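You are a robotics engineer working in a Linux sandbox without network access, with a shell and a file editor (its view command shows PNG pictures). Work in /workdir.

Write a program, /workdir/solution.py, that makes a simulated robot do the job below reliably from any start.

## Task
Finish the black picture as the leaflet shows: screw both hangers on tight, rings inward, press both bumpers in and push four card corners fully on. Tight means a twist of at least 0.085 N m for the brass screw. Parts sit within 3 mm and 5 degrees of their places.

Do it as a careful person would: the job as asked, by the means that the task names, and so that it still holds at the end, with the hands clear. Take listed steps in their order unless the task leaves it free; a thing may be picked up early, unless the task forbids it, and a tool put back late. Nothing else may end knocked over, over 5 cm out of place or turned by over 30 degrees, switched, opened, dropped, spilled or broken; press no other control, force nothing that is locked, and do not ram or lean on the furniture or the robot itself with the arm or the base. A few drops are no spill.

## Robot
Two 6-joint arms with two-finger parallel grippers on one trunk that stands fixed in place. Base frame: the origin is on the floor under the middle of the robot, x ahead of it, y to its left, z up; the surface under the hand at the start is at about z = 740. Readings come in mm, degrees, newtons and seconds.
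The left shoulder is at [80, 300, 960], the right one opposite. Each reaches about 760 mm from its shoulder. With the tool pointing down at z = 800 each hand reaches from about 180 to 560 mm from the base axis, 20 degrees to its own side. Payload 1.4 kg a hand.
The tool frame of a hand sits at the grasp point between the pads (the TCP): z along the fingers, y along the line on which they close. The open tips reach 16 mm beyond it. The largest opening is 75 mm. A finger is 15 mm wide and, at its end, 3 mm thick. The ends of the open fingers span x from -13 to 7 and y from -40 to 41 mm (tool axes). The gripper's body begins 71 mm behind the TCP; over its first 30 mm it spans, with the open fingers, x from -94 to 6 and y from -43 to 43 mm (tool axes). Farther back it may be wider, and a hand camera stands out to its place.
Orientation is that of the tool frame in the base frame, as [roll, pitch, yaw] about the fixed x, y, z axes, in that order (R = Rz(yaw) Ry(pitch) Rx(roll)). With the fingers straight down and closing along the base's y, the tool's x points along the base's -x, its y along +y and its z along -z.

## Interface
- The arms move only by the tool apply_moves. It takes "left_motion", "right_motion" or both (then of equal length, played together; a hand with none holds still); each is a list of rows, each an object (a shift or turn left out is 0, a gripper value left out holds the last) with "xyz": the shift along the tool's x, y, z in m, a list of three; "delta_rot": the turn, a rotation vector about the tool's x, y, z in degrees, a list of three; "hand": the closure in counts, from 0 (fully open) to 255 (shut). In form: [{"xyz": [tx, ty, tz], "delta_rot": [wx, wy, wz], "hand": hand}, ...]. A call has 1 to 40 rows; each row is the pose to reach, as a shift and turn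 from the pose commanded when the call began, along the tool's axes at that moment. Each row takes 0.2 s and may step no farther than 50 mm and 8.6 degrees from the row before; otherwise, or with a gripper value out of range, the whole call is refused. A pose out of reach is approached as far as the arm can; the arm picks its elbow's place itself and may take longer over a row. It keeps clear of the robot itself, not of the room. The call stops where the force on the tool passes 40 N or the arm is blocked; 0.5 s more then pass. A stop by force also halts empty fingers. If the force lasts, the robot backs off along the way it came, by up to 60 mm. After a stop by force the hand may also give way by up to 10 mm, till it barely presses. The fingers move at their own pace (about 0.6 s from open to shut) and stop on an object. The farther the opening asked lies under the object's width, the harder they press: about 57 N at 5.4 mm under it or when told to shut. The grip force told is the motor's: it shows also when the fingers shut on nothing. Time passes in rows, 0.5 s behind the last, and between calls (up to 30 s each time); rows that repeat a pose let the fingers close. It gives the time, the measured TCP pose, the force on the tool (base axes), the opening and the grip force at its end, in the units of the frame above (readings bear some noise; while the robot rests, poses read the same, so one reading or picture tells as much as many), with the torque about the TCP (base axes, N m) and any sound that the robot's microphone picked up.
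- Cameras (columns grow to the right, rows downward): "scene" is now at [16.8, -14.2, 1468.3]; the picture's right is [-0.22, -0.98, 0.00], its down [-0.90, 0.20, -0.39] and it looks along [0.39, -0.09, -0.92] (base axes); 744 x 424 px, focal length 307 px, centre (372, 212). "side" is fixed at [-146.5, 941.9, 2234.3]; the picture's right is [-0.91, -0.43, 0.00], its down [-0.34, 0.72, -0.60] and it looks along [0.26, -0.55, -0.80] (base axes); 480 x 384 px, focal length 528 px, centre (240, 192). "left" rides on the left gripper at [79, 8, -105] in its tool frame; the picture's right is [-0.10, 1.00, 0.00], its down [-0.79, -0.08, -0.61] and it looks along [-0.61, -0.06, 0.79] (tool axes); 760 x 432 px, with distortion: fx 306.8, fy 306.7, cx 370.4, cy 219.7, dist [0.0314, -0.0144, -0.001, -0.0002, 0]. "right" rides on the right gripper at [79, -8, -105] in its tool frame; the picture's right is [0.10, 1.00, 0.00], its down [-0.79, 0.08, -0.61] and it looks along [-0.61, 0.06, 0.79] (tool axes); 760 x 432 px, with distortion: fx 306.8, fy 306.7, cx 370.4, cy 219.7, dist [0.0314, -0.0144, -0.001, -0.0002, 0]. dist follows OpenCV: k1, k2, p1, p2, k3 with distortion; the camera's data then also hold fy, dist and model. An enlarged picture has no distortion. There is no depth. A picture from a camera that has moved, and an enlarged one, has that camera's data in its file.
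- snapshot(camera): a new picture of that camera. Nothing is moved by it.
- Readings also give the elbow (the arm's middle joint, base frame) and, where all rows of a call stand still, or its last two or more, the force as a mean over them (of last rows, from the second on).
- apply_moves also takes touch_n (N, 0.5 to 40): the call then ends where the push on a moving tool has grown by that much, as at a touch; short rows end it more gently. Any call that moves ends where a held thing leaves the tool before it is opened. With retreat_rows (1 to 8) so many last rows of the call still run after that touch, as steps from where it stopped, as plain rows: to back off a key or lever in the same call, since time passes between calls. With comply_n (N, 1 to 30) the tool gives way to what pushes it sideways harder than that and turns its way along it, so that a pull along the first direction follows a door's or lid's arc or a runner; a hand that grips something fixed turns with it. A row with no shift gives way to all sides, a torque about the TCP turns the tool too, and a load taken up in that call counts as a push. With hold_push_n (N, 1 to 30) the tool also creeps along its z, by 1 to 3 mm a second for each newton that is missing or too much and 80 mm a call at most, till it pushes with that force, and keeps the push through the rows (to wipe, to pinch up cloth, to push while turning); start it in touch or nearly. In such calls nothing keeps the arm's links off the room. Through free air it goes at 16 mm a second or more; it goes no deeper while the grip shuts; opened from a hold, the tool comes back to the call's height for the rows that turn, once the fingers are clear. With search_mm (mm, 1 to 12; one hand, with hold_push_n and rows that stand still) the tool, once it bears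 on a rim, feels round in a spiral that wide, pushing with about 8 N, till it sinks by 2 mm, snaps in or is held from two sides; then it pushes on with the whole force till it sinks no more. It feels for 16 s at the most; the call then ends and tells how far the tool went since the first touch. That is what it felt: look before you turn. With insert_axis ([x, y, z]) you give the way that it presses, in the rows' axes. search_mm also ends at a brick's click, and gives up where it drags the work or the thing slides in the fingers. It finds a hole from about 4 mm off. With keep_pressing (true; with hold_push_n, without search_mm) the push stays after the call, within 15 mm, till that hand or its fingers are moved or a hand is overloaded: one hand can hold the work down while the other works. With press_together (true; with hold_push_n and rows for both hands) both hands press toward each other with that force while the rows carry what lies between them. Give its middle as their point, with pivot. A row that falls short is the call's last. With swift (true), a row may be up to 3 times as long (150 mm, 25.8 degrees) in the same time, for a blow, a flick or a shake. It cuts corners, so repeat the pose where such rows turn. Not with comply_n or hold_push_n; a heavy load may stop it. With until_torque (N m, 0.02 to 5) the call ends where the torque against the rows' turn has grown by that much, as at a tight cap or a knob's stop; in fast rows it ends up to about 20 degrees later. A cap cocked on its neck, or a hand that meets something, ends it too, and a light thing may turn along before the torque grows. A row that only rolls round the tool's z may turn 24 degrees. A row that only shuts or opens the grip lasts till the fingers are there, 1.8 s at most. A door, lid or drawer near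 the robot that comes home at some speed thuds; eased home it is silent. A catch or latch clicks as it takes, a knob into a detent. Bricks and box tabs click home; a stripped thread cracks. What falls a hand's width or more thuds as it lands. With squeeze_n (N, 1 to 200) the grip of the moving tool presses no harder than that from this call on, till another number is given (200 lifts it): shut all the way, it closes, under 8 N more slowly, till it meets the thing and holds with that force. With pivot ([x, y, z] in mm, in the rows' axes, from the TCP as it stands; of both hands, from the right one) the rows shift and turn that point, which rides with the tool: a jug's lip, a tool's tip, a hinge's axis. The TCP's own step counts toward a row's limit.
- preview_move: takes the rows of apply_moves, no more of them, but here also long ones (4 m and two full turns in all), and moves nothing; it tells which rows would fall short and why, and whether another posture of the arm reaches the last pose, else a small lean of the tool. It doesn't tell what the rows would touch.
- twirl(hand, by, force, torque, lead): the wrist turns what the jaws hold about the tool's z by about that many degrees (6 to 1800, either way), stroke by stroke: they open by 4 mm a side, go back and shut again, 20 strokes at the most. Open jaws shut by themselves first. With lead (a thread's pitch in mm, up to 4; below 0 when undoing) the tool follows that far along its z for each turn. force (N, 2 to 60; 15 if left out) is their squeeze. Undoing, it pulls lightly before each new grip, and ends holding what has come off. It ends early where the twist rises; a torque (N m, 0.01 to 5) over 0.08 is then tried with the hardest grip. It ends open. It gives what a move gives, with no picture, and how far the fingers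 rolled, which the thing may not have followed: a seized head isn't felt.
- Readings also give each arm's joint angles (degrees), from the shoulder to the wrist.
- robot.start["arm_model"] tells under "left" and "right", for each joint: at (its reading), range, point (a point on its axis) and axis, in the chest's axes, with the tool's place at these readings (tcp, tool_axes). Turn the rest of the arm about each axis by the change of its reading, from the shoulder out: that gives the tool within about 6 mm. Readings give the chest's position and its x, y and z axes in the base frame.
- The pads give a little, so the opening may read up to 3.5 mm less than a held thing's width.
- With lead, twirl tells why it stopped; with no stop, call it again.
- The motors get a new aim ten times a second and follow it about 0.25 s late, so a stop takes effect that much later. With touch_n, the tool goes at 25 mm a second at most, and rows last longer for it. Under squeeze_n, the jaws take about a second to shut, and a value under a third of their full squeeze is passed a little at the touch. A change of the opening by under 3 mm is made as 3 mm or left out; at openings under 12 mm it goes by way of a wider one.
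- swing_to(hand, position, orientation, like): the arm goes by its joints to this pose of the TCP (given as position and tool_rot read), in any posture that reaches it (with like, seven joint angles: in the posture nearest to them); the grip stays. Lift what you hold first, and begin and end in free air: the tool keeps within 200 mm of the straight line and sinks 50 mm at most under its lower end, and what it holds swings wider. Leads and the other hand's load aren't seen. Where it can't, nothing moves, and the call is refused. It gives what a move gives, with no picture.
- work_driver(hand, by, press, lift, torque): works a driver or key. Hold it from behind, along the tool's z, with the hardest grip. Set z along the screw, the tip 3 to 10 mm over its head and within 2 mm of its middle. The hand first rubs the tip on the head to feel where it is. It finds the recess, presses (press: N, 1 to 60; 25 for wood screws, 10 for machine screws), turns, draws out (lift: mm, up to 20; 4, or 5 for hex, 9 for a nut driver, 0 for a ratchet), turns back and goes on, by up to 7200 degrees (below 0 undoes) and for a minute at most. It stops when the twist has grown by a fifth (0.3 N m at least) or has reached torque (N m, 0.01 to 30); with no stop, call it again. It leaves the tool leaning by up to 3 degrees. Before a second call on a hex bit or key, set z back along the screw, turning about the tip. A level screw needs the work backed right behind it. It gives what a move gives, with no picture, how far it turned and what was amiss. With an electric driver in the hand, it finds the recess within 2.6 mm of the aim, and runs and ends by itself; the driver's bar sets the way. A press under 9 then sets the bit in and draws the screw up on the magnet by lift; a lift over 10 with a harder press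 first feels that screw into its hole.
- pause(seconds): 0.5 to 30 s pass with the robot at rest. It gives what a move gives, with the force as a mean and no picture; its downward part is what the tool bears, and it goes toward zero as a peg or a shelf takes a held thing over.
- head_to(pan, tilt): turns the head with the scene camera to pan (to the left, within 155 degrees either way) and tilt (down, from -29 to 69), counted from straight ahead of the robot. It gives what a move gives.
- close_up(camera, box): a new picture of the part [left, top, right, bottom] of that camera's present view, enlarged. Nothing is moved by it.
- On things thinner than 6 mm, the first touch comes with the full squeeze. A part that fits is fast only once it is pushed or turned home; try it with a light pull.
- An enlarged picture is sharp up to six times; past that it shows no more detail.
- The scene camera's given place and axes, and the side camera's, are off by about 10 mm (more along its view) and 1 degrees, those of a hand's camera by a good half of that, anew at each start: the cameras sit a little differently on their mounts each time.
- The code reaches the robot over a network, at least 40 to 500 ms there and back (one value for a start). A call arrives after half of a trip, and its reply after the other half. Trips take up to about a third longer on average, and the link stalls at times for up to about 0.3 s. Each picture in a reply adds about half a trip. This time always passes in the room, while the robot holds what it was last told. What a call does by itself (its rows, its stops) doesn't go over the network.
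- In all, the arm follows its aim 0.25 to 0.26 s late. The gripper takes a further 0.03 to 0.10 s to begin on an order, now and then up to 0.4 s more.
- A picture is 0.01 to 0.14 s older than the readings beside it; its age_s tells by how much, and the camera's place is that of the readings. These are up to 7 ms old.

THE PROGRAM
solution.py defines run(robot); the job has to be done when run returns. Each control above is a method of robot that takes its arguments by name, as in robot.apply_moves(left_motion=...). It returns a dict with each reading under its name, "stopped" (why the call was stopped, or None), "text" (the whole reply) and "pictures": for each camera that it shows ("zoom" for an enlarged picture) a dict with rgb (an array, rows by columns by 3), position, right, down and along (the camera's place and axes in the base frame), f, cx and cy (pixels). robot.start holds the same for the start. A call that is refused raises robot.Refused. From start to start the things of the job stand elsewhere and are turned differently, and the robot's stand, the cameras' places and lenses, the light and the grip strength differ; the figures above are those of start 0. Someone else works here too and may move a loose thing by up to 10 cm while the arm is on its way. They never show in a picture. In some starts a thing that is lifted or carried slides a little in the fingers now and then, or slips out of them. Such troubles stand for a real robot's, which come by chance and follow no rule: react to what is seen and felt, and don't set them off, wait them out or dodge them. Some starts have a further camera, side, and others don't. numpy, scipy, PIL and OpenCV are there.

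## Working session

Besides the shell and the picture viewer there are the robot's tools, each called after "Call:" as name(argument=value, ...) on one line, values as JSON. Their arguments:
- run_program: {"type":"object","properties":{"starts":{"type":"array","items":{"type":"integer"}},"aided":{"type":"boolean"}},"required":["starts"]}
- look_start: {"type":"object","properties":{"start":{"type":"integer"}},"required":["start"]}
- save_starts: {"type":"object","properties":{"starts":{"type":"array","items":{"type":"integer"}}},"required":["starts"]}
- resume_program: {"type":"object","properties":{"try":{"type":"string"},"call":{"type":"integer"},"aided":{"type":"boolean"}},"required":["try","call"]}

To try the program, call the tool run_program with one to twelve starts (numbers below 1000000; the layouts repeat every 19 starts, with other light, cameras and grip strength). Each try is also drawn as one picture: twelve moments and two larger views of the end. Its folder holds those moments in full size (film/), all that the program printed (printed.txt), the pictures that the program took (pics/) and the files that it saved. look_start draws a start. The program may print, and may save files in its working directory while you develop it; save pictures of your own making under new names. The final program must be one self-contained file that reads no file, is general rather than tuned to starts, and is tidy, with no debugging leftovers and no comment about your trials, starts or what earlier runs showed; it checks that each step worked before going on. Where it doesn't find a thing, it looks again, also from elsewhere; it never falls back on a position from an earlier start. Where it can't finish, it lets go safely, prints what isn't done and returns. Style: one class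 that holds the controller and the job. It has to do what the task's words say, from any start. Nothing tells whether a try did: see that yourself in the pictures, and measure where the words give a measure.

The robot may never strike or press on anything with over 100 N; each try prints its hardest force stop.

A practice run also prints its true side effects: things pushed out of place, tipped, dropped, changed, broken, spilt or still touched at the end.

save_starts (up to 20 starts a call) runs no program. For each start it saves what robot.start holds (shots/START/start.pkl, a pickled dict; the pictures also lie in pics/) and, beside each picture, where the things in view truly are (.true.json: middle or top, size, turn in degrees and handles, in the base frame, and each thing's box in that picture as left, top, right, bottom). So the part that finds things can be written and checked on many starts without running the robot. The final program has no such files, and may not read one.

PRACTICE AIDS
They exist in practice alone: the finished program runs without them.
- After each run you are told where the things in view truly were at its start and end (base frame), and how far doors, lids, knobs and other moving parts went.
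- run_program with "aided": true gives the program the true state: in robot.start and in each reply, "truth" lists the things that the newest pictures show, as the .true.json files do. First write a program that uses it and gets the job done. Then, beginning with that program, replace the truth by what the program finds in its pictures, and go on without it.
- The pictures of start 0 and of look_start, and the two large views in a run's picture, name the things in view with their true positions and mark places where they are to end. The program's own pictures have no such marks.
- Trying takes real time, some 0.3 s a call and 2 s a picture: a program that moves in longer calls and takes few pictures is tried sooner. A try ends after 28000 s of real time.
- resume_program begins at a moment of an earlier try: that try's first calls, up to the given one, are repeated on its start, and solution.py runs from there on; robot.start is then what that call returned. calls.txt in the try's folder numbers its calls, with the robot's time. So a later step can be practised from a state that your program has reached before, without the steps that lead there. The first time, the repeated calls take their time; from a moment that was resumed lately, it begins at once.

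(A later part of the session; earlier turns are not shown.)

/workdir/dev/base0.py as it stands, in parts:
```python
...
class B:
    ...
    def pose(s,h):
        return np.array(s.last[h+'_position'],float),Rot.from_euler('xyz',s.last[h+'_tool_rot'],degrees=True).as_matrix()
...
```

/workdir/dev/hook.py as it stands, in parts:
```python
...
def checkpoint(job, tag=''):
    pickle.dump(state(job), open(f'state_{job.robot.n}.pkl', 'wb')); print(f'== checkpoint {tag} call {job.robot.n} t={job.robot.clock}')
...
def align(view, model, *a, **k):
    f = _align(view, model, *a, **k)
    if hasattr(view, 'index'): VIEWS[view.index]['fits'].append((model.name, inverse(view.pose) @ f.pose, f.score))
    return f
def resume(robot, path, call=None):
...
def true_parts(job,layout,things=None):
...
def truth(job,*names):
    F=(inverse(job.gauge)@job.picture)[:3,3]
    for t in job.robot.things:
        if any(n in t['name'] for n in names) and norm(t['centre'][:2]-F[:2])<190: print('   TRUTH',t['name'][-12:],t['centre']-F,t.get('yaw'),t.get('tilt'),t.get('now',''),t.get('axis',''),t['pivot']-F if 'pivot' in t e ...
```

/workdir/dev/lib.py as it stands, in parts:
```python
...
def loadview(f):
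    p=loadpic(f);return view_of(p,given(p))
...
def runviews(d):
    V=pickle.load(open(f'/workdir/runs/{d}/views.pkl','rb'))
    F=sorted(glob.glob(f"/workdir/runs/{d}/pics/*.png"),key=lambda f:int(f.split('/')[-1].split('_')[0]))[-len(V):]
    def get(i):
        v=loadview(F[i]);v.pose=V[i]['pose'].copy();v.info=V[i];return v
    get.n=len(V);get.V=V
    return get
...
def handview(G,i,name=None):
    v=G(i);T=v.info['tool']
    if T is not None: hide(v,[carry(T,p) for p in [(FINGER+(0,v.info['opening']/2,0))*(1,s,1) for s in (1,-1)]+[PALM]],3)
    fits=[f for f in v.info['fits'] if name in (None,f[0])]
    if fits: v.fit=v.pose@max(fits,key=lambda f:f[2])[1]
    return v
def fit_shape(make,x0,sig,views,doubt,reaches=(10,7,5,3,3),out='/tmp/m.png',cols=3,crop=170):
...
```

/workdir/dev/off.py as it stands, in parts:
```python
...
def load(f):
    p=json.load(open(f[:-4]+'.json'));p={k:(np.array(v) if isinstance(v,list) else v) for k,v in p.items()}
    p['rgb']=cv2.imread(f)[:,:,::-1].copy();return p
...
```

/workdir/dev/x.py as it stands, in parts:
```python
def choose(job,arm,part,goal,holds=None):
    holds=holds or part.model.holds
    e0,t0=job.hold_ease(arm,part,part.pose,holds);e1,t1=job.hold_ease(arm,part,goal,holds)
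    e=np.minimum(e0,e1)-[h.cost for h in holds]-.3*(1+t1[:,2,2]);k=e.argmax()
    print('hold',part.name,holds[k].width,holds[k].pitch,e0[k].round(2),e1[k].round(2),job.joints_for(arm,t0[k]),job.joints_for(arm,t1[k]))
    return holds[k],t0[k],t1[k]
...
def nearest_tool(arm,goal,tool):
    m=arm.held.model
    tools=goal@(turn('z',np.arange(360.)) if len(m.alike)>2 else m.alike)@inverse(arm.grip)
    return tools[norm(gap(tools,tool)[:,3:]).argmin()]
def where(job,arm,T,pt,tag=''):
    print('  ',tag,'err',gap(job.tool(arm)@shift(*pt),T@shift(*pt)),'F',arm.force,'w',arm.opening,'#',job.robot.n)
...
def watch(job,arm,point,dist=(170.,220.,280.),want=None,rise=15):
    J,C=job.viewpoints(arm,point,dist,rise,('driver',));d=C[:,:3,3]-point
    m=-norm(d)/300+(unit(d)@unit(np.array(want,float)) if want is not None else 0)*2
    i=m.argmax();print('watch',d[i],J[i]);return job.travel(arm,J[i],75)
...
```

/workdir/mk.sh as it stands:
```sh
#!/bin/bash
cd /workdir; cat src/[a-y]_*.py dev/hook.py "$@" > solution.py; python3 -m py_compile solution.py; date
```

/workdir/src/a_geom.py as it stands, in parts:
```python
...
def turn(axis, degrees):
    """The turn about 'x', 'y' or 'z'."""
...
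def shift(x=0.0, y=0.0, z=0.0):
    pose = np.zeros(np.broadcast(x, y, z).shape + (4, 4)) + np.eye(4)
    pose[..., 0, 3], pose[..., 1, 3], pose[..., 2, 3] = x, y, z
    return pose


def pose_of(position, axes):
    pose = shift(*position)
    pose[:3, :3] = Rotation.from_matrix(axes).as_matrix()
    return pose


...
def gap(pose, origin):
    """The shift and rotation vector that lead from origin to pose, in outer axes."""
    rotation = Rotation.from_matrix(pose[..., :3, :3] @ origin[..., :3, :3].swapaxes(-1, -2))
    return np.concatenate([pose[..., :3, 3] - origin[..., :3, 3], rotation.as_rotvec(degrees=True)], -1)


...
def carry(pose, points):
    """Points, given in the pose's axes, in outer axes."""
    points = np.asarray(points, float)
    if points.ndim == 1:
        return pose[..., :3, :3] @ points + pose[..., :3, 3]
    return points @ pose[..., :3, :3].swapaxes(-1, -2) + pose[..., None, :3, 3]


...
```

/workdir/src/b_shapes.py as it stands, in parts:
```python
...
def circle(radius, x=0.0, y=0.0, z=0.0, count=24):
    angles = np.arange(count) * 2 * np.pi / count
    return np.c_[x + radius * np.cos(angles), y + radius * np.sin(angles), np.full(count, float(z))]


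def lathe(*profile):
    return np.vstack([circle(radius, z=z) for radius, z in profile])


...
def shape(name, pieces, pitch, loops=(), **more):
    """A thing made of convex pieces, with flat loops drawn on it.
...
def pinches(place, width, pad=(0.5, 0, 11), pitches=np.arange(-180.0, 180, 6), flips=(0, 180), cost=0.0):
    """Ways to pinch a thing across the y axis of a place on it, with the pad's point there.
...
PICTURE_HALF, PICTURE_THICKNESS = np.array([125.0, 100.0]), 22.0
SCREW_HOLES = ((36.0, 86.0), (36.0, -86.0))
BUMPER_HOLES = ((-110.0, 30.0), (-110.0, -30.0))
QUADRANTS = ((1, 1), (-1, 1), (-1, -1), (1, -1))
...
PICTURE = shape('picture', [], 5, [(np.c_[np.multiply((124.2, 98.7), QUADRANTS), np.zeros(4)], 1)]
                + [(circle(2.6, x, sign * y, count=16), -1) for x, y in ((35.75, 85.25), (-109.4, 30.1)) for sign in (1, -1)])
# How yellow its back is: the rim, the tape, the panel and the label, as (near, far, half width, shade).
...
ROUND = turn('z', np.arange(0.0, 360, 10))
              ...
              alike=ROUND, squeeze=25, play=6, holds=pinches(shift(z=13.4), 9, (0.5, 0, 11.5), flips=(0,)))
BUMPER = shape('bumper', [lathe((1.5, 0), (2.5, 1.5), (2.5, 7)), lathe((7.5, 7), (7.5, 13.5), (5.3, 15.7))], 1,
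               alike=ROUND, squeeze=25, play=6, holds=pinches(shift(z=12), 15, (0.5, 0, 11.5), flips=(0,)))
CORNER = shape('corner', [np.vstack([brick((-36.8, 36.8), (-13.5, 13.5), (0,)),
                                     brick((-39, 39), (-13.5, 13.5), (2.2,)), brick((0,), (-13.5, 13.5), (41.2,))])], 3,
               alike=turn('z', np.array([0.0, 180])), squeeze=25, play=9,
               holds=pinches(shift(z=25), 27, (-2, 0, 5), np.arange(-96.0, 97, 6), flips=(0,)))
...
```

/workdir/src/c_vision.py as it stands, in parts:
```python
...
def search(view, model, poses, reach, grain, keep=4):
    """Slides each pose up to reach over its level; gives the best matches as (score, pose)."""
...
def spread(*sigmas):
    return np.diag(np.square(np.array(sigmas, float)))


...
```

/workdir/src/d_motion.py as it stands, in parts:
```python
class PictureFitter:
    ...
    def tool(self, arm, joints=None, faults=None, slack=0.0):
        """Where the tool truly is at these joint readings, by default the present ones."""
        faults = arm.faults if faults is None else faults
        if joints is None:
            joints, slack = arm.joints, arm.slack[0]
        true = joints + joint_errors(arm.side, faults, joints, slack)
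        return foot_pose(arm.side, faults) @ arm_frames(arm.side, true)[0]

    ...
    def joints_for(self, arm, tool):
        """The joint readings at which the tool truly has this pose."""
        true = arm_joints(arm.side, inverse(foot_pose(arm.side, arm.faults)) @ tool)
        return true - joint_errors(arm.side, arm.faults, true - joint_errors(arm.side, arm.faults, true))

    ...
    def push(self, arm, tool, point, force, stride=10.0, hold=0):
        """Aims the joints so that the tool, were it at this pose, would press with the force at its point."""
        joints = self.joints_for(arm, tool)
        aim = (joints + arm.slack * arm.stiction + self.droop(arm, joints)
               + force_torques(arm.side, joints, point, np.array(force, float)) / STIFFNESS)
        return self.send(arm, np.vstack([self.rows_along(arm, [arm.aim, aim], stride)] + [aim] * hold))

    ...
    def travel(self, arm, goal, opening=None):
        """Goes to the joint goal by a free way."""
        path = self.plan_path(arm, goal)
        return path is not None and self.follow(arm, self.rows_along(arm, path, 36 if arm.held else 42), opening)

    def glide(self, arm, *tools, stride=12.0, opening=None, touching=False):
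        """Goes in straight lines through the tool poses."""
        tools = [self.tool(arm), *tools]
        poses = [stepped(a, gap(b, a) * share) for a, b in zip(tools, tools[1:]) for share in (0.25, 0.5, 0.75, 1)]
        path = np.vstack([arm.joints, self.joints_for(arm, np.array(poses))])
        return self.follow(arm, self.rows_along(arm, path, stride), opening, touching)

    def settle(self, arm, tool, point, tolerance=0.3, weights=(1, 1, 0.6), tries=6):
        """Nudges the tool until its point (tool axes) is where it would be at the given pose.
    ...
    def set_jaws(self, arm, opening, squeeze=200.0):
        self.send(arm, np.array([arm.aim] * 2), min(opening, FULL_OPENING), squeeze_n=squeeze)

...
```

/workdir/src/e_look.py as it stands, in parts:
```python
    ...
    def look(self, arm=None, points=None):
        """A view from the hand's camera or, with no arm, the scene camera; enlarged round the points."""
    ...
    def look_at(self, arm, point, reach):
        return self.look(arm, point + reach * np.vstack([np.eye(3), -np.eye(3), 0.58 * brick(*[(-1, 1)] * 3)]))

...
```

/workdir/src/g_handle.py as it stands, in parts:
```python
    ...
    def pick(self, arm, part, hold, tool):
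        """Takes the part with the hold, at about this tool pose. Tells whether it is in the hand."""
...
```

View /tmp/m.png

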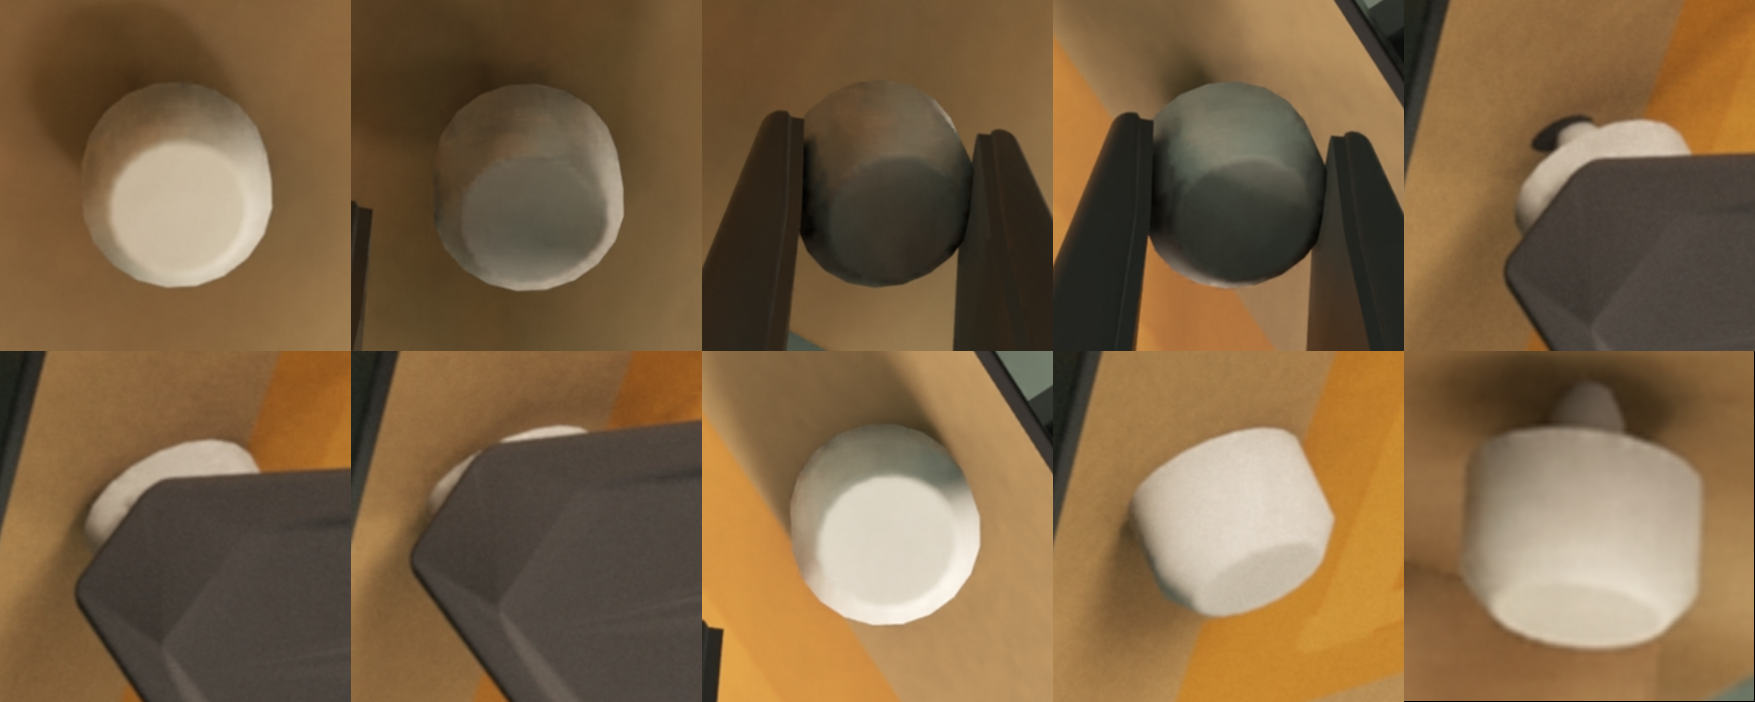

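```bash
cd /workdir && cat > dev/t19.py <<'E'
exec(open('/workdir/dev/lib.py').read())
G=runviews('022_start0');views=[handview(G,i,'bumper') for i in (10,11,24,25)]+[handview(runviews('016_start0'),7)]
S=pickle.load(open('runs/022_start0/state_210.pkl','rb'))
C=pickle.load(open('dev/cams5.pkl','rb'))
def make(r0,z0,r,R2,z2,Rt,top):
    return shape('bumper',[lathe((r0,0),(r,z0),(r,6)),lathe((7.5,6),(R2,z2),(Rt,top))],1,[(circle(Rt,z=top,count=16),0)])
x0=dict(r0=1.,z0=2.5,r=2.2,R2=7.5,z2=13.5,Rt=5.4,top=16)
M=make(**x0)
for v in views[2:4]: v.fit=search(v,M,[S['G']@shift(z=-6)],4,.3)[0][1]
v=views[4];v.fit=search(v,M,[views[0].fit],14,.4)[0][1]
for k,f,p in ((29,'029',(441,-325)),):
    v=loadview(f'runs/005_start0/pics/{f}_zoom.png');v.pose=pose_of(*C[k])
    v.fit=search(v,M,[shift(*p,751)],10,.3)[0][1];views.append(v)
fit_shape(make,x0,dict(),views,spread(3,3,3,.7,.7,3),cols=6,crop=100,reaches=(6,5,4,3,3))
E
python3 dev/t19.py; python3 - <<'E'
import cv2,numpy as np
a=cv2.imread('/tmp/m.png');b=cv2.imread('/workdir/runs/017_start0/pics/'+sorted(__import__('os').listdir('/workdir/runs/017_start0/pics'))[0]) 
E
ls runs/002_start0/pics runs/003_start0/pics | tr '\n' ' '
```

```text
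[0.73 0.63 0.71 0.71 0.82 0.83] {'r0': 0.97, 'z0': 2.41, 'r': 2.37, 'R2': 7.5, 'z2': 12.99, 'Rt': 5.29, 'top': 15.57}
[[ 0.28  0.2  -0.29  0.07 -0.13  0.31]
 [ 0.42  0.33 -0.44 -0.14  0.11  0.03]
 [-0.13 -0.3   1.52 -0.08 -0.    0.29]
 [-0.89  1.99  1.39 -0.08 -0.16 -0.39]
 [ 0.68 -1.67 -0.64  0.13 -0.09 -0.17]
 [-0.33  0.18  0.44  0.08 -0.01  0.56]]
runs/002_start0/pics: 000_left.json 000_left.png 000_right.json 000_right.png 000_scene.json 000_scene.png 000_side.json 000_side.png 001_zoom.json 001_zoom.png 002_zoom.json 002_zoom.png 003_zoom.json 003_zoom.png 004_zoom.json 004_zoom.png 005_zoom.json 005_zoom.png 006_zoom.json 006_zoom.png 007_zoom.json 007_zoom.png 008_zoom.json 008_zoom.png 009_zoom.json 009_zoom.png  runs/003_start0/pics: 000_left.json 000_left.png 000_right.json 000_right.png 000_scene.json 000_scene.png 000_side.json 000_side.png 002_right.json 002_right.png 053_right.json 053_right.png 055_right.json 055_right.png 057_right.json 057_right.png 060_right.json 060_right.png 062_right.json 062_right.png 064_right.json 064_right.png 065_zoom.json 065_zoom.png 067_scene.json 067_scene.png 068_zoom.json 068_zoom.png 
```

View /tmp/m.png

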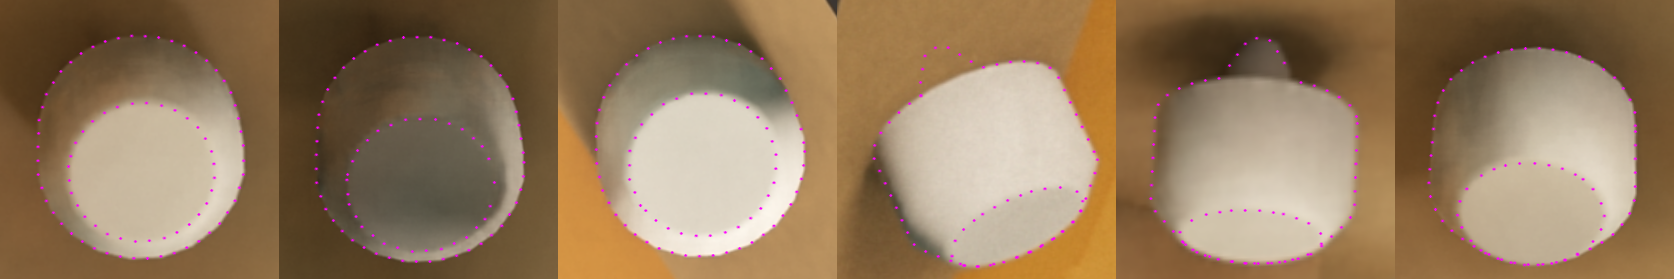

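```bash
cd /workdir && python3 - <<'E'
s=open('src/b_shapes.py').read()
a=s.index("BUMPER = shape");b=s.index("CORNER = shape")
s=s[:a]+'''BUMPER = shape('bumper', [lathe((1, 0), (2.4, 2.4), (2.4, 6)), lathe((7.5, 6), (7.5, 13), (5.3, 15.6))], 1,
               [(circle(5.3, z=15.6, count=16), 0)],
               alike=ROUND, squeeze=25, play=6, holds=pinches(shift(z=10.3), 15, (0.5, 0, 12), flips=(0,)))
'''+s[b:]
s=s.replace("SCREW_HOLES = ((36.0, 86.0), (36.0, -86.0))","SCREW_HOLES = ((35.75, 85.25), (35.75, -85.25))").replace("BUMPER_HOLES = ((-110.0, 30.0), (-110.0, -30.0))","BUMPER_HOLES = ((-109.4, 30.1), (-109.4, -30.1))")
s=s.replace("[(circle(2.6, x, sign * y, count=16), -1) for x, y in ((35.75, 85.25), (-109.4, 30.1)) for sign in (1, -1)]","[(circle(2.6, *hole, count=16), -1) for hole in SCREW_HOLES + BUMPER_HOLES]")
s=s.replace("alike=turn('z', np.array([0.0, 180])), squeeze=25","alike=turn('z', np.array([0.0, 180])), squeeze=20")
open('src/b_shapes.py','w').write(s)
E
cat >> dev/x.py <<'E'
def corner_goal(q): return shift(125*q[0],100*q[1],-11)@turn('z',np.degrees(np.arctan2(q[1],q[0])))@turn('y',90)@turn('z',90)@shift(z=-38.1)
E
cat > dev/e18.py <<'E'
def experiment(robot):
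    job=resume(robot,'013_start0/state_33.pkl');right,arm=job.arms;P=true_parts(job,0)
    part=P['corner 0'];G=corner_goal((-1,1))
    hold,t0,t1=choose(job,arm,part,job.picture@G,[h for h in CORNER.holds if abs(h.pitch)<10])
    print(job.pick(arm,part,hold,t0))
    t1=nearest_tool(arm,job.picture@G@shift(z=60),t1)
    print(job.travel(arm,job.joints_for(arm,shift(z=50)@t1)))
    v=job.look(arm);f=align(v,PICTURE,job.picture,spread(1.5,1.5,1.5,.4,.4,.4),(6,3,2));print(gap(f.pose@G,job.picture@G),f.score)
    C=job.tool(arm)@arm.grip
    watch(job,right,C[:3,3],(240.,280.),want=-C[:3,2]+(0,0,.2),rise=22);job.look_at(right,C[:3,3],42);job.look_at(right,carry(C,(30,0,0)),16)
    T=nearest_tool(arm,job.picture@G,t1);pt=arm.grip[:3,3];d=(job.picture@G)[:3,2]
    job.glide(arm,shift(*d*46)@T);print(job.settle(arm,shift(*d*43)@T,pt,.4,(.4,.4,1),12))
    A=carry(job.picture,(-125,100,-11))
    watch(job,right,A,(240.,280.),want=(-.2,-1,0),rise=22);job.look_at(right,A,35)
    job.look(arm);job.look_at(arm,A,35);truth(job,'protector')
    job.T=T;checkpoint(job)
    for s in (34,22,10,0):
        job.glide(arm,shift(*d*s)@T,stride=4,touching=True);where(job,arm,T,pt,s);job.look_at(right,A,35);truth(job,'protector','frame')
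    for F in (3,6,10,15,20):
        job.push(arm,job.tool(arm),pt,-d*F);where(job,arm,T,pt,F);job.look_at(right,A,35);truth(job,'protector','frame')
    job.push(arm,job.tool(arm),pt,(0,0,0))
    job.set_jaws(arm,hold.width+12);arm.held=None;part.pose=job.picture@G;where(job,arm,T,pt)
    job.glide(arm,T@shift(z=-50));job.look_at(right,A,35);truth(job,'protector','frame')
    checkpoint(job)
E
./mk.sh dev/x.py dev/e18.py
```

```text
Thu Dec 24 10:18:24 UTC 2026
```

Call:
resume_program(try="013_start0", call=33, aided=true)

```text
start 0: the program ran to its end; ended at 89 s after 24 calls; force stops 0; side effects: hang corner1 is still touched; picture: runs/023_start0/film.png
truly, at the start (base frame, mm): corner protector middle [275.0, 308.0, 754.0], turned 175.0 degrees; corner protector middle [267.0, 208.0, 754.0], turned 175.0 degrees; corner protector middle [382.0, 199.0, 754.0], turned 175.0 degrees; corner protector middle [391.0, 298.0, 754.0], turned 175.0 degrees; strap hanger middle [227.0, -336.0, 762.0], turned 23.0 degrees; strap hanger middle [274.0, -434.0, 762.0], turned 14.0 degrees; brass screw middle [311.0, -306.0, 759.0], turned 37.0 degrees; wall bumper middle [441.0, -325.0, 759.0], turned -62.0 degrees; brass screw middle [408.0, -333.0, 759.0], turned 83.0 degrees; wall bumper middle [249.0, -518.0, 748.0], turned -101.0 degrees; electric cross screwdriver middle [430.0, -410.0, 910.0], turned -90.0 degrees; way bar (green end pushed in: it drives in; red: o middle [425.0, -410.0, 859.0], slid to 5.0 (shut -5.0, open 5.0); black picture frame middle [350.0, -66.0, 813.0], turned -90.0 degrees; corner board middle [329.0, 253.0, 745.0], turned -95.0 degrees; electric cross screwdriver shaft middle [430.0, -411.0, 806.0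], turned to -0.0 degrees (shut 0.0, open 360.0); picture cradle middle [350.0, -66.0, 777.0], turned -90.0 degrees
truly, at the end (base frame, mm): corner protector middle [275.0, 308.0, 754.0], turned 175.0 degrees; corner protector middle [270.0, 207.0, 784.0], turned 175.0 degrees; corner protector middle [382.0, 199.0, 754.0], turned 175.0 degrees; corner protector middle [391.0, 298.0, 754.0], turned 175.0 degrees; strap hanger middle [227.0, -336.0, 762.0], turned 23.0 degrees; wall bumper middle [441.0, -325.0, 759.0], turned -62.0 degrees; corner board middle [329.0, 253.0, 745.0], turned -95.0 degrees; black picture frame middle [350.0, -66.0, 813.0], turned -90.0 degrees; picture cradle middle [350.0, -66.0, 777.0], turned -90.0 degrees; hanger leaflet middle [669.0, -67.0, 873.0], turned -100.0 degrees
truly, parts that move: way bar (green end pushed in: it drives in; red: o slides from -5 (shut) to 5 (open) mm: 5 at the start, 5 to 5 on the way, 5 at the end; electric cross screwdriver shaft turns from 0 (shut) to 360 (open) degrees: -0 at the start, -0 to -0 on the way, -0 at the end
EXC
```

```bash
cd /workdir && cat runs/023*/out.txt;python3 show.py '023*' 3 0.65 0 2:12 13 15 19 20
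```

```text
hold corner 0 27 6.0 0.58 -9.96 [-22.15  18.87 133.99  28.23  -1.98  17.73] [ -57.37   91.67  161.63 -168.56    6.62   91.32]
   refit [ 0.87  1.24 -0.35  0.03  0.1   0.39] [ 0.81  1.25 -0.18  0.02  0.04  0.38] [0.62 0.19 2.02 0.45 0.52 0.53] 0.79 1.0
   refit [ 1.43 -0.25 -0.83  0.07  0.34 -0.01] [ 0.12 -0.01  1.63  0.05  0.21  0.01] [0.49 0.17 1.17 0.36 0.41 0.39] 0.8 1.0
   refit [ 1.35 -0.59 -2.59  0.04  0.23 -0.03] [ 0.35 -0.29 -0.6   0.02  0.09 -0.  ] [0.45 0.16 0.95 0.31 0.34 0.32] 0.77 1.0
   settled 0.67 8
   width 25.8 16.1 [ 0.75  0.   -0.45 -0.82  1.16 -0.08]
   held [ 0.86 -0.1  -0.35 -0.78  0.21 -0.04] [ 0.87 -0.09 -0.37 -0.79  0.25 -0.05] 0.51 0.72 25.8
True
False
[-0.06 -0.08  0.17  0.01  0.07  0.04] 0.9892886190093159
watch [   0.   -253.77  118.33] [ 61.33   9.9  129.74  -9.36  15.24  34.48]
Traceback (most recent call last):
  File "solution.py", line 1124, in run
    try: experiment(spy)
         ~~~~~~~~~~^^^^^
  File "solution.py", line 1221, in experiment
    job.glide(arm,shift(*d*46)@T);print(job.settle(arm,shift(*d*43)@T,pt,.4,(.4,.4,1),12))
    ~~~~~~~~~^^^^^^^^^^^^^^^^^^^^
  File "solution.py", line 773, in glide
    return self.follow(arm, self.rows_along(arm, path, stride), opening, touching)
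           ~~~~~~~~~~~^^^^^^^^^^^^^^^^^^^^^^^^^^^^^^^^^^^^^^^^^^^^^^^^^^^^^^^^^^^^
  File "solution.py", line 754, in follow
    if not self.send(arm, np.vstack([lead_in, aims]), opening):
           ~~~~~~~~~^^^^^^^^^^^^^^^^^^^^^^^^^^^^^^^^^^^^^^^^^^
  File "solution.py", line 1111, in send
    j0, a0 = arm.joints, arm.aim; r = _send(self, arm, aims, *a, **k)
                                      ~~~~~^^^^^^^^^^^^^^^^^^^^^^^^^^
  File "solution.py", line 713, in send
    self.take_in(self.robot.apply_moves(**{arm.name + '_motion': rows}, **options))
                 ~~~~~~~~~~~~~~~~~~~~~~^^^^^^^^^^^^^^^^^^^^^^^^^^^^^^^^^^^^^^^^^^^
  File "solution.py", line 1094, in g
    r = f(**k); s.n += 1; s.clock = r.get('clock', s.clock)
Refused: row 14 steps farther than a row can; nothing moved
wall 55.29831147193909 cpu 2.023027517 views 7
```

View /tmp/m.png

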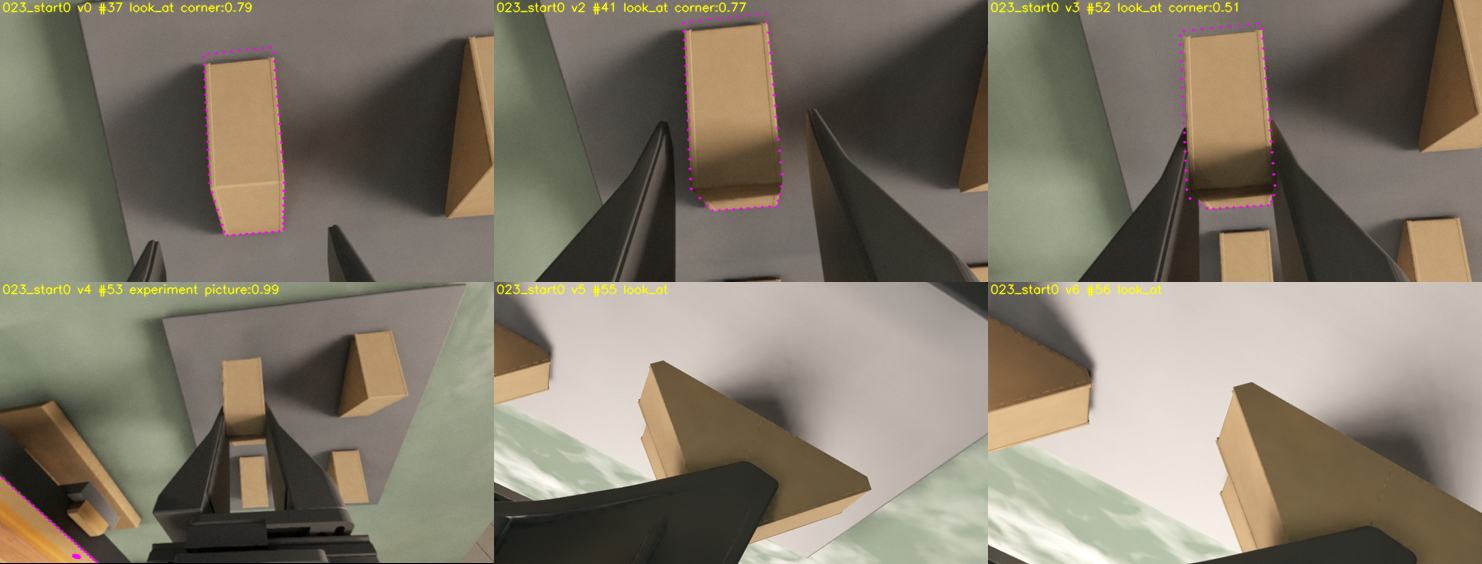

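```bash
cd /workdir && ls && wc -l src/* dev/hook.py dev/x.py dev/lib.py dev/fake.py && cat mk.sh && cat src/a_geom.py src/b_shapes.py
```

```text
__pycache__
dev
lst.py
mk.sh
mont.py
out.txt
pics
runs
shots
show.py
solution.py
src
start0
  183 src/a_geom.py
   91 src/b_shapes.py
  252 src/c_vision.py
  278 src/d_motion.py
  105 src/e_look.py
   84 src/f_survey.py
   90 src/g_handle.py
   88 dev/hook.py
   38 dev/x.py
   57 dev/lib.py
   22 dev/fake.py
 1288 total
#!/bin/bash
cd /workdir; cat src/[a-y]_*.py dev/hook.py "$@" > solution.py; python3 -m py_compile solution.py; date
"""Fits hangers, screws, bumpers and card corners to the black picture.

Lengths are in mm and angles in degrees. A pose is a 4 x 4 matrix; most
helpers also take stacks of them.
"""
import itertools
from types import SimpleNamespace as Record

import cv2
import numpy as np
from scipy.optimize import least_squares
from scipy.sparse.csgraph import dijkstra
from scipy.spatial import ConvexHull
from scipy.spatial.transform import Rotation


# ---------------------------------------------------------------- poses

def turn(axis, degrees):
    """The turn about 'x', 'y' or 'z'."""
    angle = np.radians(degrees)
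    i, j = {'x': (1, 2), 'y': (2, 0), 'z': (0, 1)}[axis]
    pose = np.zeros(np.shape(angle) + (4, 4)) + np.eye(4)
    pose[..., i, i] = pose[..., j, j] = np.cos(angle)
    pose[..., j, i] = np.sin(angle)
    pose[..., i, j] = -pose[..., j, i]
    return pose


def shift(x=0.0, y=0.0, z=0.0):
    pose = np.zeros(np.broadcast(x, y, z).shape + (4, 4)) + np.eye(4)
    pose[..., 0, 3], pose[..., 1, 3], pose[..., 2, 3] = x, y, z
    return pose


def pose_of(position, axes):
    pose = shift(*position)
    pose[:3, :3] = Rotation.from_matrix(axes).as_matrix()
    return pose


def twist(step):
    """The pose of a shift and a rotation vector, six numbers in all."""
    pose = shift(*step[:3])
    pose[:3, :3] = cv2.Rodrigues(np.radians(np.array(step[3:], float)))[0]
    return pose


def gap(pose, origin):
    """The shift and rotation vector that lead from origin to pose, in outer axes."""
    rotation = Rotation.from_matrix(pose[..., :3, :3] @ origin[..., :3, :3].swapaxes(-1, -2))
    return np.concatenate([pose[..., :3, 3] - origin[..., :3, 3], rotation.as_rotvec(degrees=True)], -1)


def stepped(pose, step):
    """The reverse of gap."""
    return shift(*pose[:3, 3]) @ twist(step) @ shift(*-pose[:3, 3]) @ pose


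def carry(pose, points):
    """Points, given in the pose's axes, in outer axes."""
    points = np.asarray(points, float)
    if points.ndim == 1:
        return pose[..., :3, :3] @ points + pose[..., :3, 3]
    return points @ pose[..., :3, :3].swapaxes(-1, -2) + pose[..., None, :3, 3]


def norm(vectors):
    return np.linalg.norm(vectors, axis=-1)


def unit(vectors):
    return vectors / np.maximum(norm(vectors), 1e-9)[..., None]


def wrap(degrees):
    return (degrees + 180) % 360 - 180


def heading(pose):
    return np.degrees(np.arctan2(pose[..., 1, 0], pose[..., 0, 0]))


inverse = np.linalg.inv


# ---------------------------------------------------------------- the robot

DOWN = turn('y', 180)
SHOULDER = (60.0, 300.0, 960.0)
SHOULDER_OUT, UPPER_ARM, FOREARM, WRIST = 20.0, 264.0, 252.25, 74.05
FOREARM_BEND = 13.772
WRIST_TO_TCP = np.array([43.97, 0.0, 166.28])
JOINT_LOW = np.array([-148.0, -88, 20, -88, -88, -118])
JOINT_HIGH = np.array([148.0, 118, 175, 88, 88, 118])
STICTION = np.array([0.2, 0.4, 0.4, 0.25, 0.25, 0.25])
STIFFNESS = np.array([1.4, 1.4, 1.4, 0.175, 0.175, 0.175])  # N m a degree
FULL_OPENING = 75.0
SHELF = (shift(20, 0, -850), np.array([195.0, 440, 22]))

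# How an arm differs from its readings: six joint offsets, the sag of joints
# 2 to 5, the play of joint 1, the pose of its foot and that of its camera.
OFFSETS, SAG, PLAY, FOOT, MOUNT = slice(0, 6), slice(6, 10), 10, slice(11, 17), slice(17, 23)
FAULT_MEAN = np.r_[np.zeros(6), 0.04, 0.07, 0.65, 0.45, -0.09, np.zeros(12)]
FAULT_SPREAD = np.r_[1.5, 1.5, 1.5, 4, 3, 4, 0.04, 0.08, 0.2, 0.25, 0.03,
                     20, 16, 4, 0.8, 0.8, 0.3, 5, 5, 6, 0.5, 0.5, 0.5]


def arm_frames(side, joints):
    """The tool's pose, the shoulder, the elbow and the pose of the wrist's first link."""
    swing, lift, bend, pitch, lean, roll = np.moveaxis(joints, -1, 0)
    upper = shift(SHOULDER[0], side * SHOULDER[1], SHOULDER[2]) @ turn('z', swing) @ shift(SHOULDER_OUT)
    elbow = upper @ turn('y', lift) @ shift(z=UPPER_ARM)
    wrist = elbow @ turn('y', bend - FOREARM_BEND) @ shift(z=FOREARM) @ turn('y', pitch + FOREARM_BEND - 180)
    tool = wrist @ shift(z=-WRIST) @ turn('x', lean) @ turn('z', roll) @ DOWN @ shift(*WRIST_TO_TCP)
    return tool, upper[..., :3, 3], elbow[..., :3, 3], wrist


def arm_joints(side, tool):
    """The joint angles for a tool pose; out of reach, they break the limits."""
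    hub = carry(tool, -WRIST_TO_TCP) - np.multiply(SHOULDER, (1, side, 1))
    swing = np.degrees(np.arctan2(hub[..., 1], hub[..., 0]))
    local = turn('z', -swing) @ tool @ DOWN
    total = np.arctan2(local[..., 0, 2], local[..., 2, 2])
    lean = -np.arcsin(np.clip(local[..., 1, 2], -1, 1))
    roll = np.arctan2(local[..., 1, 0], local[..., 1, 1])
    out = np.hypot(hub[..., 0], hub[..., 1]) - SHOULDER_OUT + WRIST * np.sin(total)
    up = hub[..., 2] + WRIST * np.cos(total)
    bend = np.arccos(np.clip((out**2 + up**2 - UPPER_ARM**2 - FOREARM**2) / (2 * UPPER_ARM * FOREARM), -1, 1))
    lift = np.arctan2(out, up) - np.arctan2(FOREARM * np.sin(bend), UPPER_ARM + FOREARM * np.cos(bend))
    lift, bend, total, lean, roll = np.degrees([lift, bend + np.radians(FOREARM_BEND), total, lean, roll])
    return np.stack([swing, lift, bend, wrap(total + 180 - lift - bend), lean, roll], -1)


def gravity_torques(side, joints):
    """What the arm's own weight loads on joints 2 to 5, in N m."""
    tool, shoulder, elbow, wrist = arm_frames(side, joints)
    knuckle, hub = wrist[..., :3, 3], carry(tool, -WRIST_TO_TCP)
    weights = [(14.4, (shoulder + elbow) / 2), (9.6, (elbow + knuckle) / 2), (4.6, knuckle),
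               (3.9, carry(wrist, [40, 0, -WRIST])), (7.4, carry(tool, [-35, 0, -90]))]
    torques = []
    for first, pivot, column in ((0, shoulder, 1), (1, elbow, 1), (2, knuckle, 1), (3, hub, 0)):
        moment = sum(weight * (point - pivot) for weight, point in weights[first:]) / 1000
        torques.append(moment[..., 0] * wrist[..., 1, column] - moment[..., 1] * wrist[..., 0, column])
    return np.stack(torques, -1)


def force_torques(side, joints, point, force):
    """The joint torques, in N m, of a force (base axes) at a point of the tool."""
    points = carry(arm_frames(side, joints[..., None, :] + np.vstack([np.zeros(6), 0.1 * np.eye(6)]))[0], point)
    return (points[..., 1:, :] - points[..., :1, :]) @ force / np.radians(0.1) / 1000


def joint_errors(side, faults, joints, slack=0.0):
    """By how much the joints truly lie beyond their readings."""
    errors = np.zeros(np.shape(joints)) + faults[OFFSETS]
    errors[..., 0] += faults[PLAY] * slack
    errors[..., 1:5] += faults[SAG] * gravity_torques(side, joints)
    return errors


def foot_pose(side, faults):
    foot = shift(*np.multiply(SHOULDER, (1, side, 1)))
    return foot @ twist(faults[FOOT]) @ inverse(foot)


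def beads(start, end, count, radius):
    """A row of spheres (x, y, z, radius)."""
    return np.c_[np.linspace(start, end, count), np.full(count, float(radius))]


def hand_spheres(side, opening):
    """Spheres in tool axes that cover the fingers, the gripper and its camera."""
    finger = np.vstack([beads((4.5, 1.5, 13.5), (-5.5, 1.5, 13.5), 3, 2.2), beads((3.5, 2, 7), (-10, 2, 7), 3, 3.2),
                        beads((2.5, 2.5, -1), (-16, 2.5, -1), 3, 4.5), beads((1, 3.5, -12), (-24, 3.5, -12), 3, 6.5),
                        beads((-2, 6, -28), (-36, 6, -28), 3, 10), beads((-5, 10, -52), (-55, 10, -52), 3, 16)])
    finger[:, 1] += opening / 2
    body = [beads((x, -32, -86), (x, 32, -86), 3, 21) for x in (-8, -44, -80)]
    camera = (83, 8 * side, -110)
    return np.vstack([finger, finger * (1, -1, 1, 1), *body, beads((-44, 0, -115), (-44, 0, -175), 3, 38),
                      beads((10, 0, -130), camera, 3, 13), beads(camera, camera, 1, 26)])


# ---------------------------------------------------------------- the things

def brick(x, y, z):
    return np.array(list(itertools.product(x, y, z)), float)


def circle(radius, x=0.0, y=0.0, z=0.0, count=24):
    angles = np.arange(count) * 2 * np.pi / count
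    return np.c_[x + radius * np.cos(angles), y + radius * np.sin(angles), np.full(count, float(z))]


def lathe(*profile):
    return np.vstack([circle(radius, z=z) for radius, z in profile])


def wire(points, radius):
    """One round rod for each stretch between the points."""
    rods = []
        across = np.linalg.svd((b - a)[None])[2][1:]
        rim = circle(radius, count=10)[:, :2] @ across
        rods.append(np.vstack([a + rim, b + rim]))
    return rods


def shape(name, pieces, pitch, loops=(), **more):
    """A thing made of convex pieces, with flat loops drawn on it.

    The pitch is the spacing of the points at which its outline is tested.
    """
    points = np.vstack(list(pieces) + [loop for loop, _ in loops])
    middle = (points.min(0) + points.max(0)) / 2
    spheres = np.c_[points, np.ones(len(points))][::1 + len(points) // 20]
    return Record(name=name, pieces=pieces, loops=loops, pitch=pitch, points=points, spheres=spheres,
                  middle=middle, radius=norm(points - middle).max(), **more)


def pinches(place, width, pad=(0.5, 0, 11), pitches=np.arange(-180.0, 180, 6), flips=(0, 180), cost=0.0):
    """Ways to pinch a thing across the y axis of a place on it, with the pad's point there.

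    The grips are the thing's poses in tool axes.
    """
    return [Record(grip=inverse(place @ DOWN @ turn('y', pitch) @ turn('z', flip) @ shift(*np.negative(pad))),
                   width=width, pitch=pitch, cost=cost) for pitch in pitches for flip in flips]


TABLE_Z, BOARD_Z, PICTURE_Z = 740.0, 751.0, 824.0
PICTURE_HALF, PICTURE_THICKNESS = np.array([125.0, 100.0]), 22.0
SCREW_HOLES = ((35.75, 85.25), (35.75, -85.25))
BUMPER_HOLES = ((-109.4, 30.1), (-109.4, -30.1))
QUADRANTS = ((1, 1), (-1, 1), (-1, -1), (1, -1))

# The picture's origin is in the middle of its back, with x toward its top.
PICTURE = shape('picture', [], 5, [(np.c_[np.multiply((124.2, 98.7), QUADRANTS), np.zeros(4)], 1)]
                + [(circle(2.6, *hole, count=16), -1) for hole in SCREW_HOLES + BUMPER_HOLES])
# How yellow its back is: the rim, the tape, the panel and the label, as (near, far, half width, shade).
PICTURE_PATTERN = ((-125, 125, 100, 1.0), (-105, 105, 79, 2.0), (-81, 81, 56, 0.9), (50, 72, 25, 0.0))
ROUND = turn('z', np.arange(0.0, 360, 10))
RING_PLANE = shift(13.6, 0, 2.8) @ turn('y', -58)
RING = carry(RING_PLANE, [(x, y, 0) for x, y in ((0, -9.5), (11.8, -9.5), (18, -6.5), (20.6, 0), (18, 6.5), (11.8, 9.5), (0, 9.5))])
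HANGER = shape('hanger', [brick((-8.5, 15.4), (-7, 7), (0, 1.45)), brick((11.8, 15.4), (-7, 7), (1.5, 4.4))]
               + wire(RING, 1.1), 1.2, [(circle(3.05, z=1.45, count=16), 0), (circle(3.05, count=16)[::-1], 0)],
               alike=np.eye(4)[None], squeeze=25, play=7,
               holds=pinches(RING_PLANE @ shift(8.5) @ turn('y', 58), 22, (0.5, 0, 10))
               + pinches(RING_PLANE @ shift(16) @ turn('y', 90) @ turn('z', 90), 3.5, (-1, 0, 8), np.arange(-72.0, 73, 6), cost=0.2))
SCREW = shape('screw', [lathe((1.8, 0), (2.5, 0.9), (2.5, 12)), lathe((4.5, 12), (4.5, 14.8), (3.6, 16))], 0.7,
              [(circle(2.85, z=16, count=16), 0)],
              alike=ROUND, squeeze=25, play=6, holds=pinches(shift(z=13.4), 9, (0.5, 0, 11.5), flips=(0,)))
BUMPER = shape('bumper', [lathe((1, 0), (2.4, 2.4), (2.4, 6)), lathe((7.5, 6), (7.5, 13), (5.3, 15.6))], 1,
               [(circle(5.3, z=15.6, count=16), 0)],
               alike=ROUND, squeeze=25, play=6, holds=pinches(shift(z=10.3), 15, (0.5, 0, 12), flips=(0,)))
CORNER = shape('corner', [np.vstack([brick((-36.8, 36.8), (-13.5, 13.5), (0,)),
                                     brick((-39, 39), (-13.5, 13.5), (2.2,)), brick((0,), (-13.5, 13.5), (41.2,))])], 3,
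               alike=turn('z', np.array([0.0, 180])), squeeze=20, play=9,
               holds=pinches(shift(z=25), 27, (-2, 0, 5), np.arange(-96.0, 97, 6), flips=(0,)))
PARTS_BOARD = shape('parts board', [brick((-130, 130), (-110, 110), (-11, 0))], 8)
CORNER_BOARD = shape('corner board', [brick((-120, 120), (-110, 110), (-11, 0))], 8)
LEAFLET_LEAN = turn('y', 31)
LEAFLET = shape('leaflet', [carry(LEAFLET_LEAN, brick((0, 1), (-212, 212), (0, 300)))], 12)
BLOCK = shape('tool block', [brick((-35, 35), (-52.5, 52.5), (0, 70))], 4)
DRIVER = shape('driver', [np.vstack([circle(radius, 15 * x, 15 * y, z, 12) for x, y in QUADRANTS
                                     for radius, z in ((2, 111), (6, 115), (6, 216), (2, 220))])], 4,
               alike=turn('z', np.array([0.0, 90, 180, 270])), squeeze=200, play=12,
               holds=pinches(shift(z=170), 42, (-8, 0, -8), np.arange(-100.0, 101, 5), flips=(0,)))
FINGER_END = np.array([(6.3, 0, -6), (6.3, 0, 13.2), (4.5, 0, 15), (-5.3, 0, 15), (-24, 0, -6),
                       (5.8, 6, -6), (5.8, 2.3, 13), (4.2, 1.8, 14.7), (-5.3, 1.8, 14.7), (-22, 4, -6)])
FINGER = np.vstack([FINGER_END, brick((-70, 7), (0, 26), (-60,))])
PALM = brick((-94, 8), (-66, 66), (-100, -60))
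FINGERS = shape('fingers', [(FINGER_END + (0, FULL_OPENING / 2, 0)) * (1, sign, 1) for sign in (1, -1)], 0.5)
```

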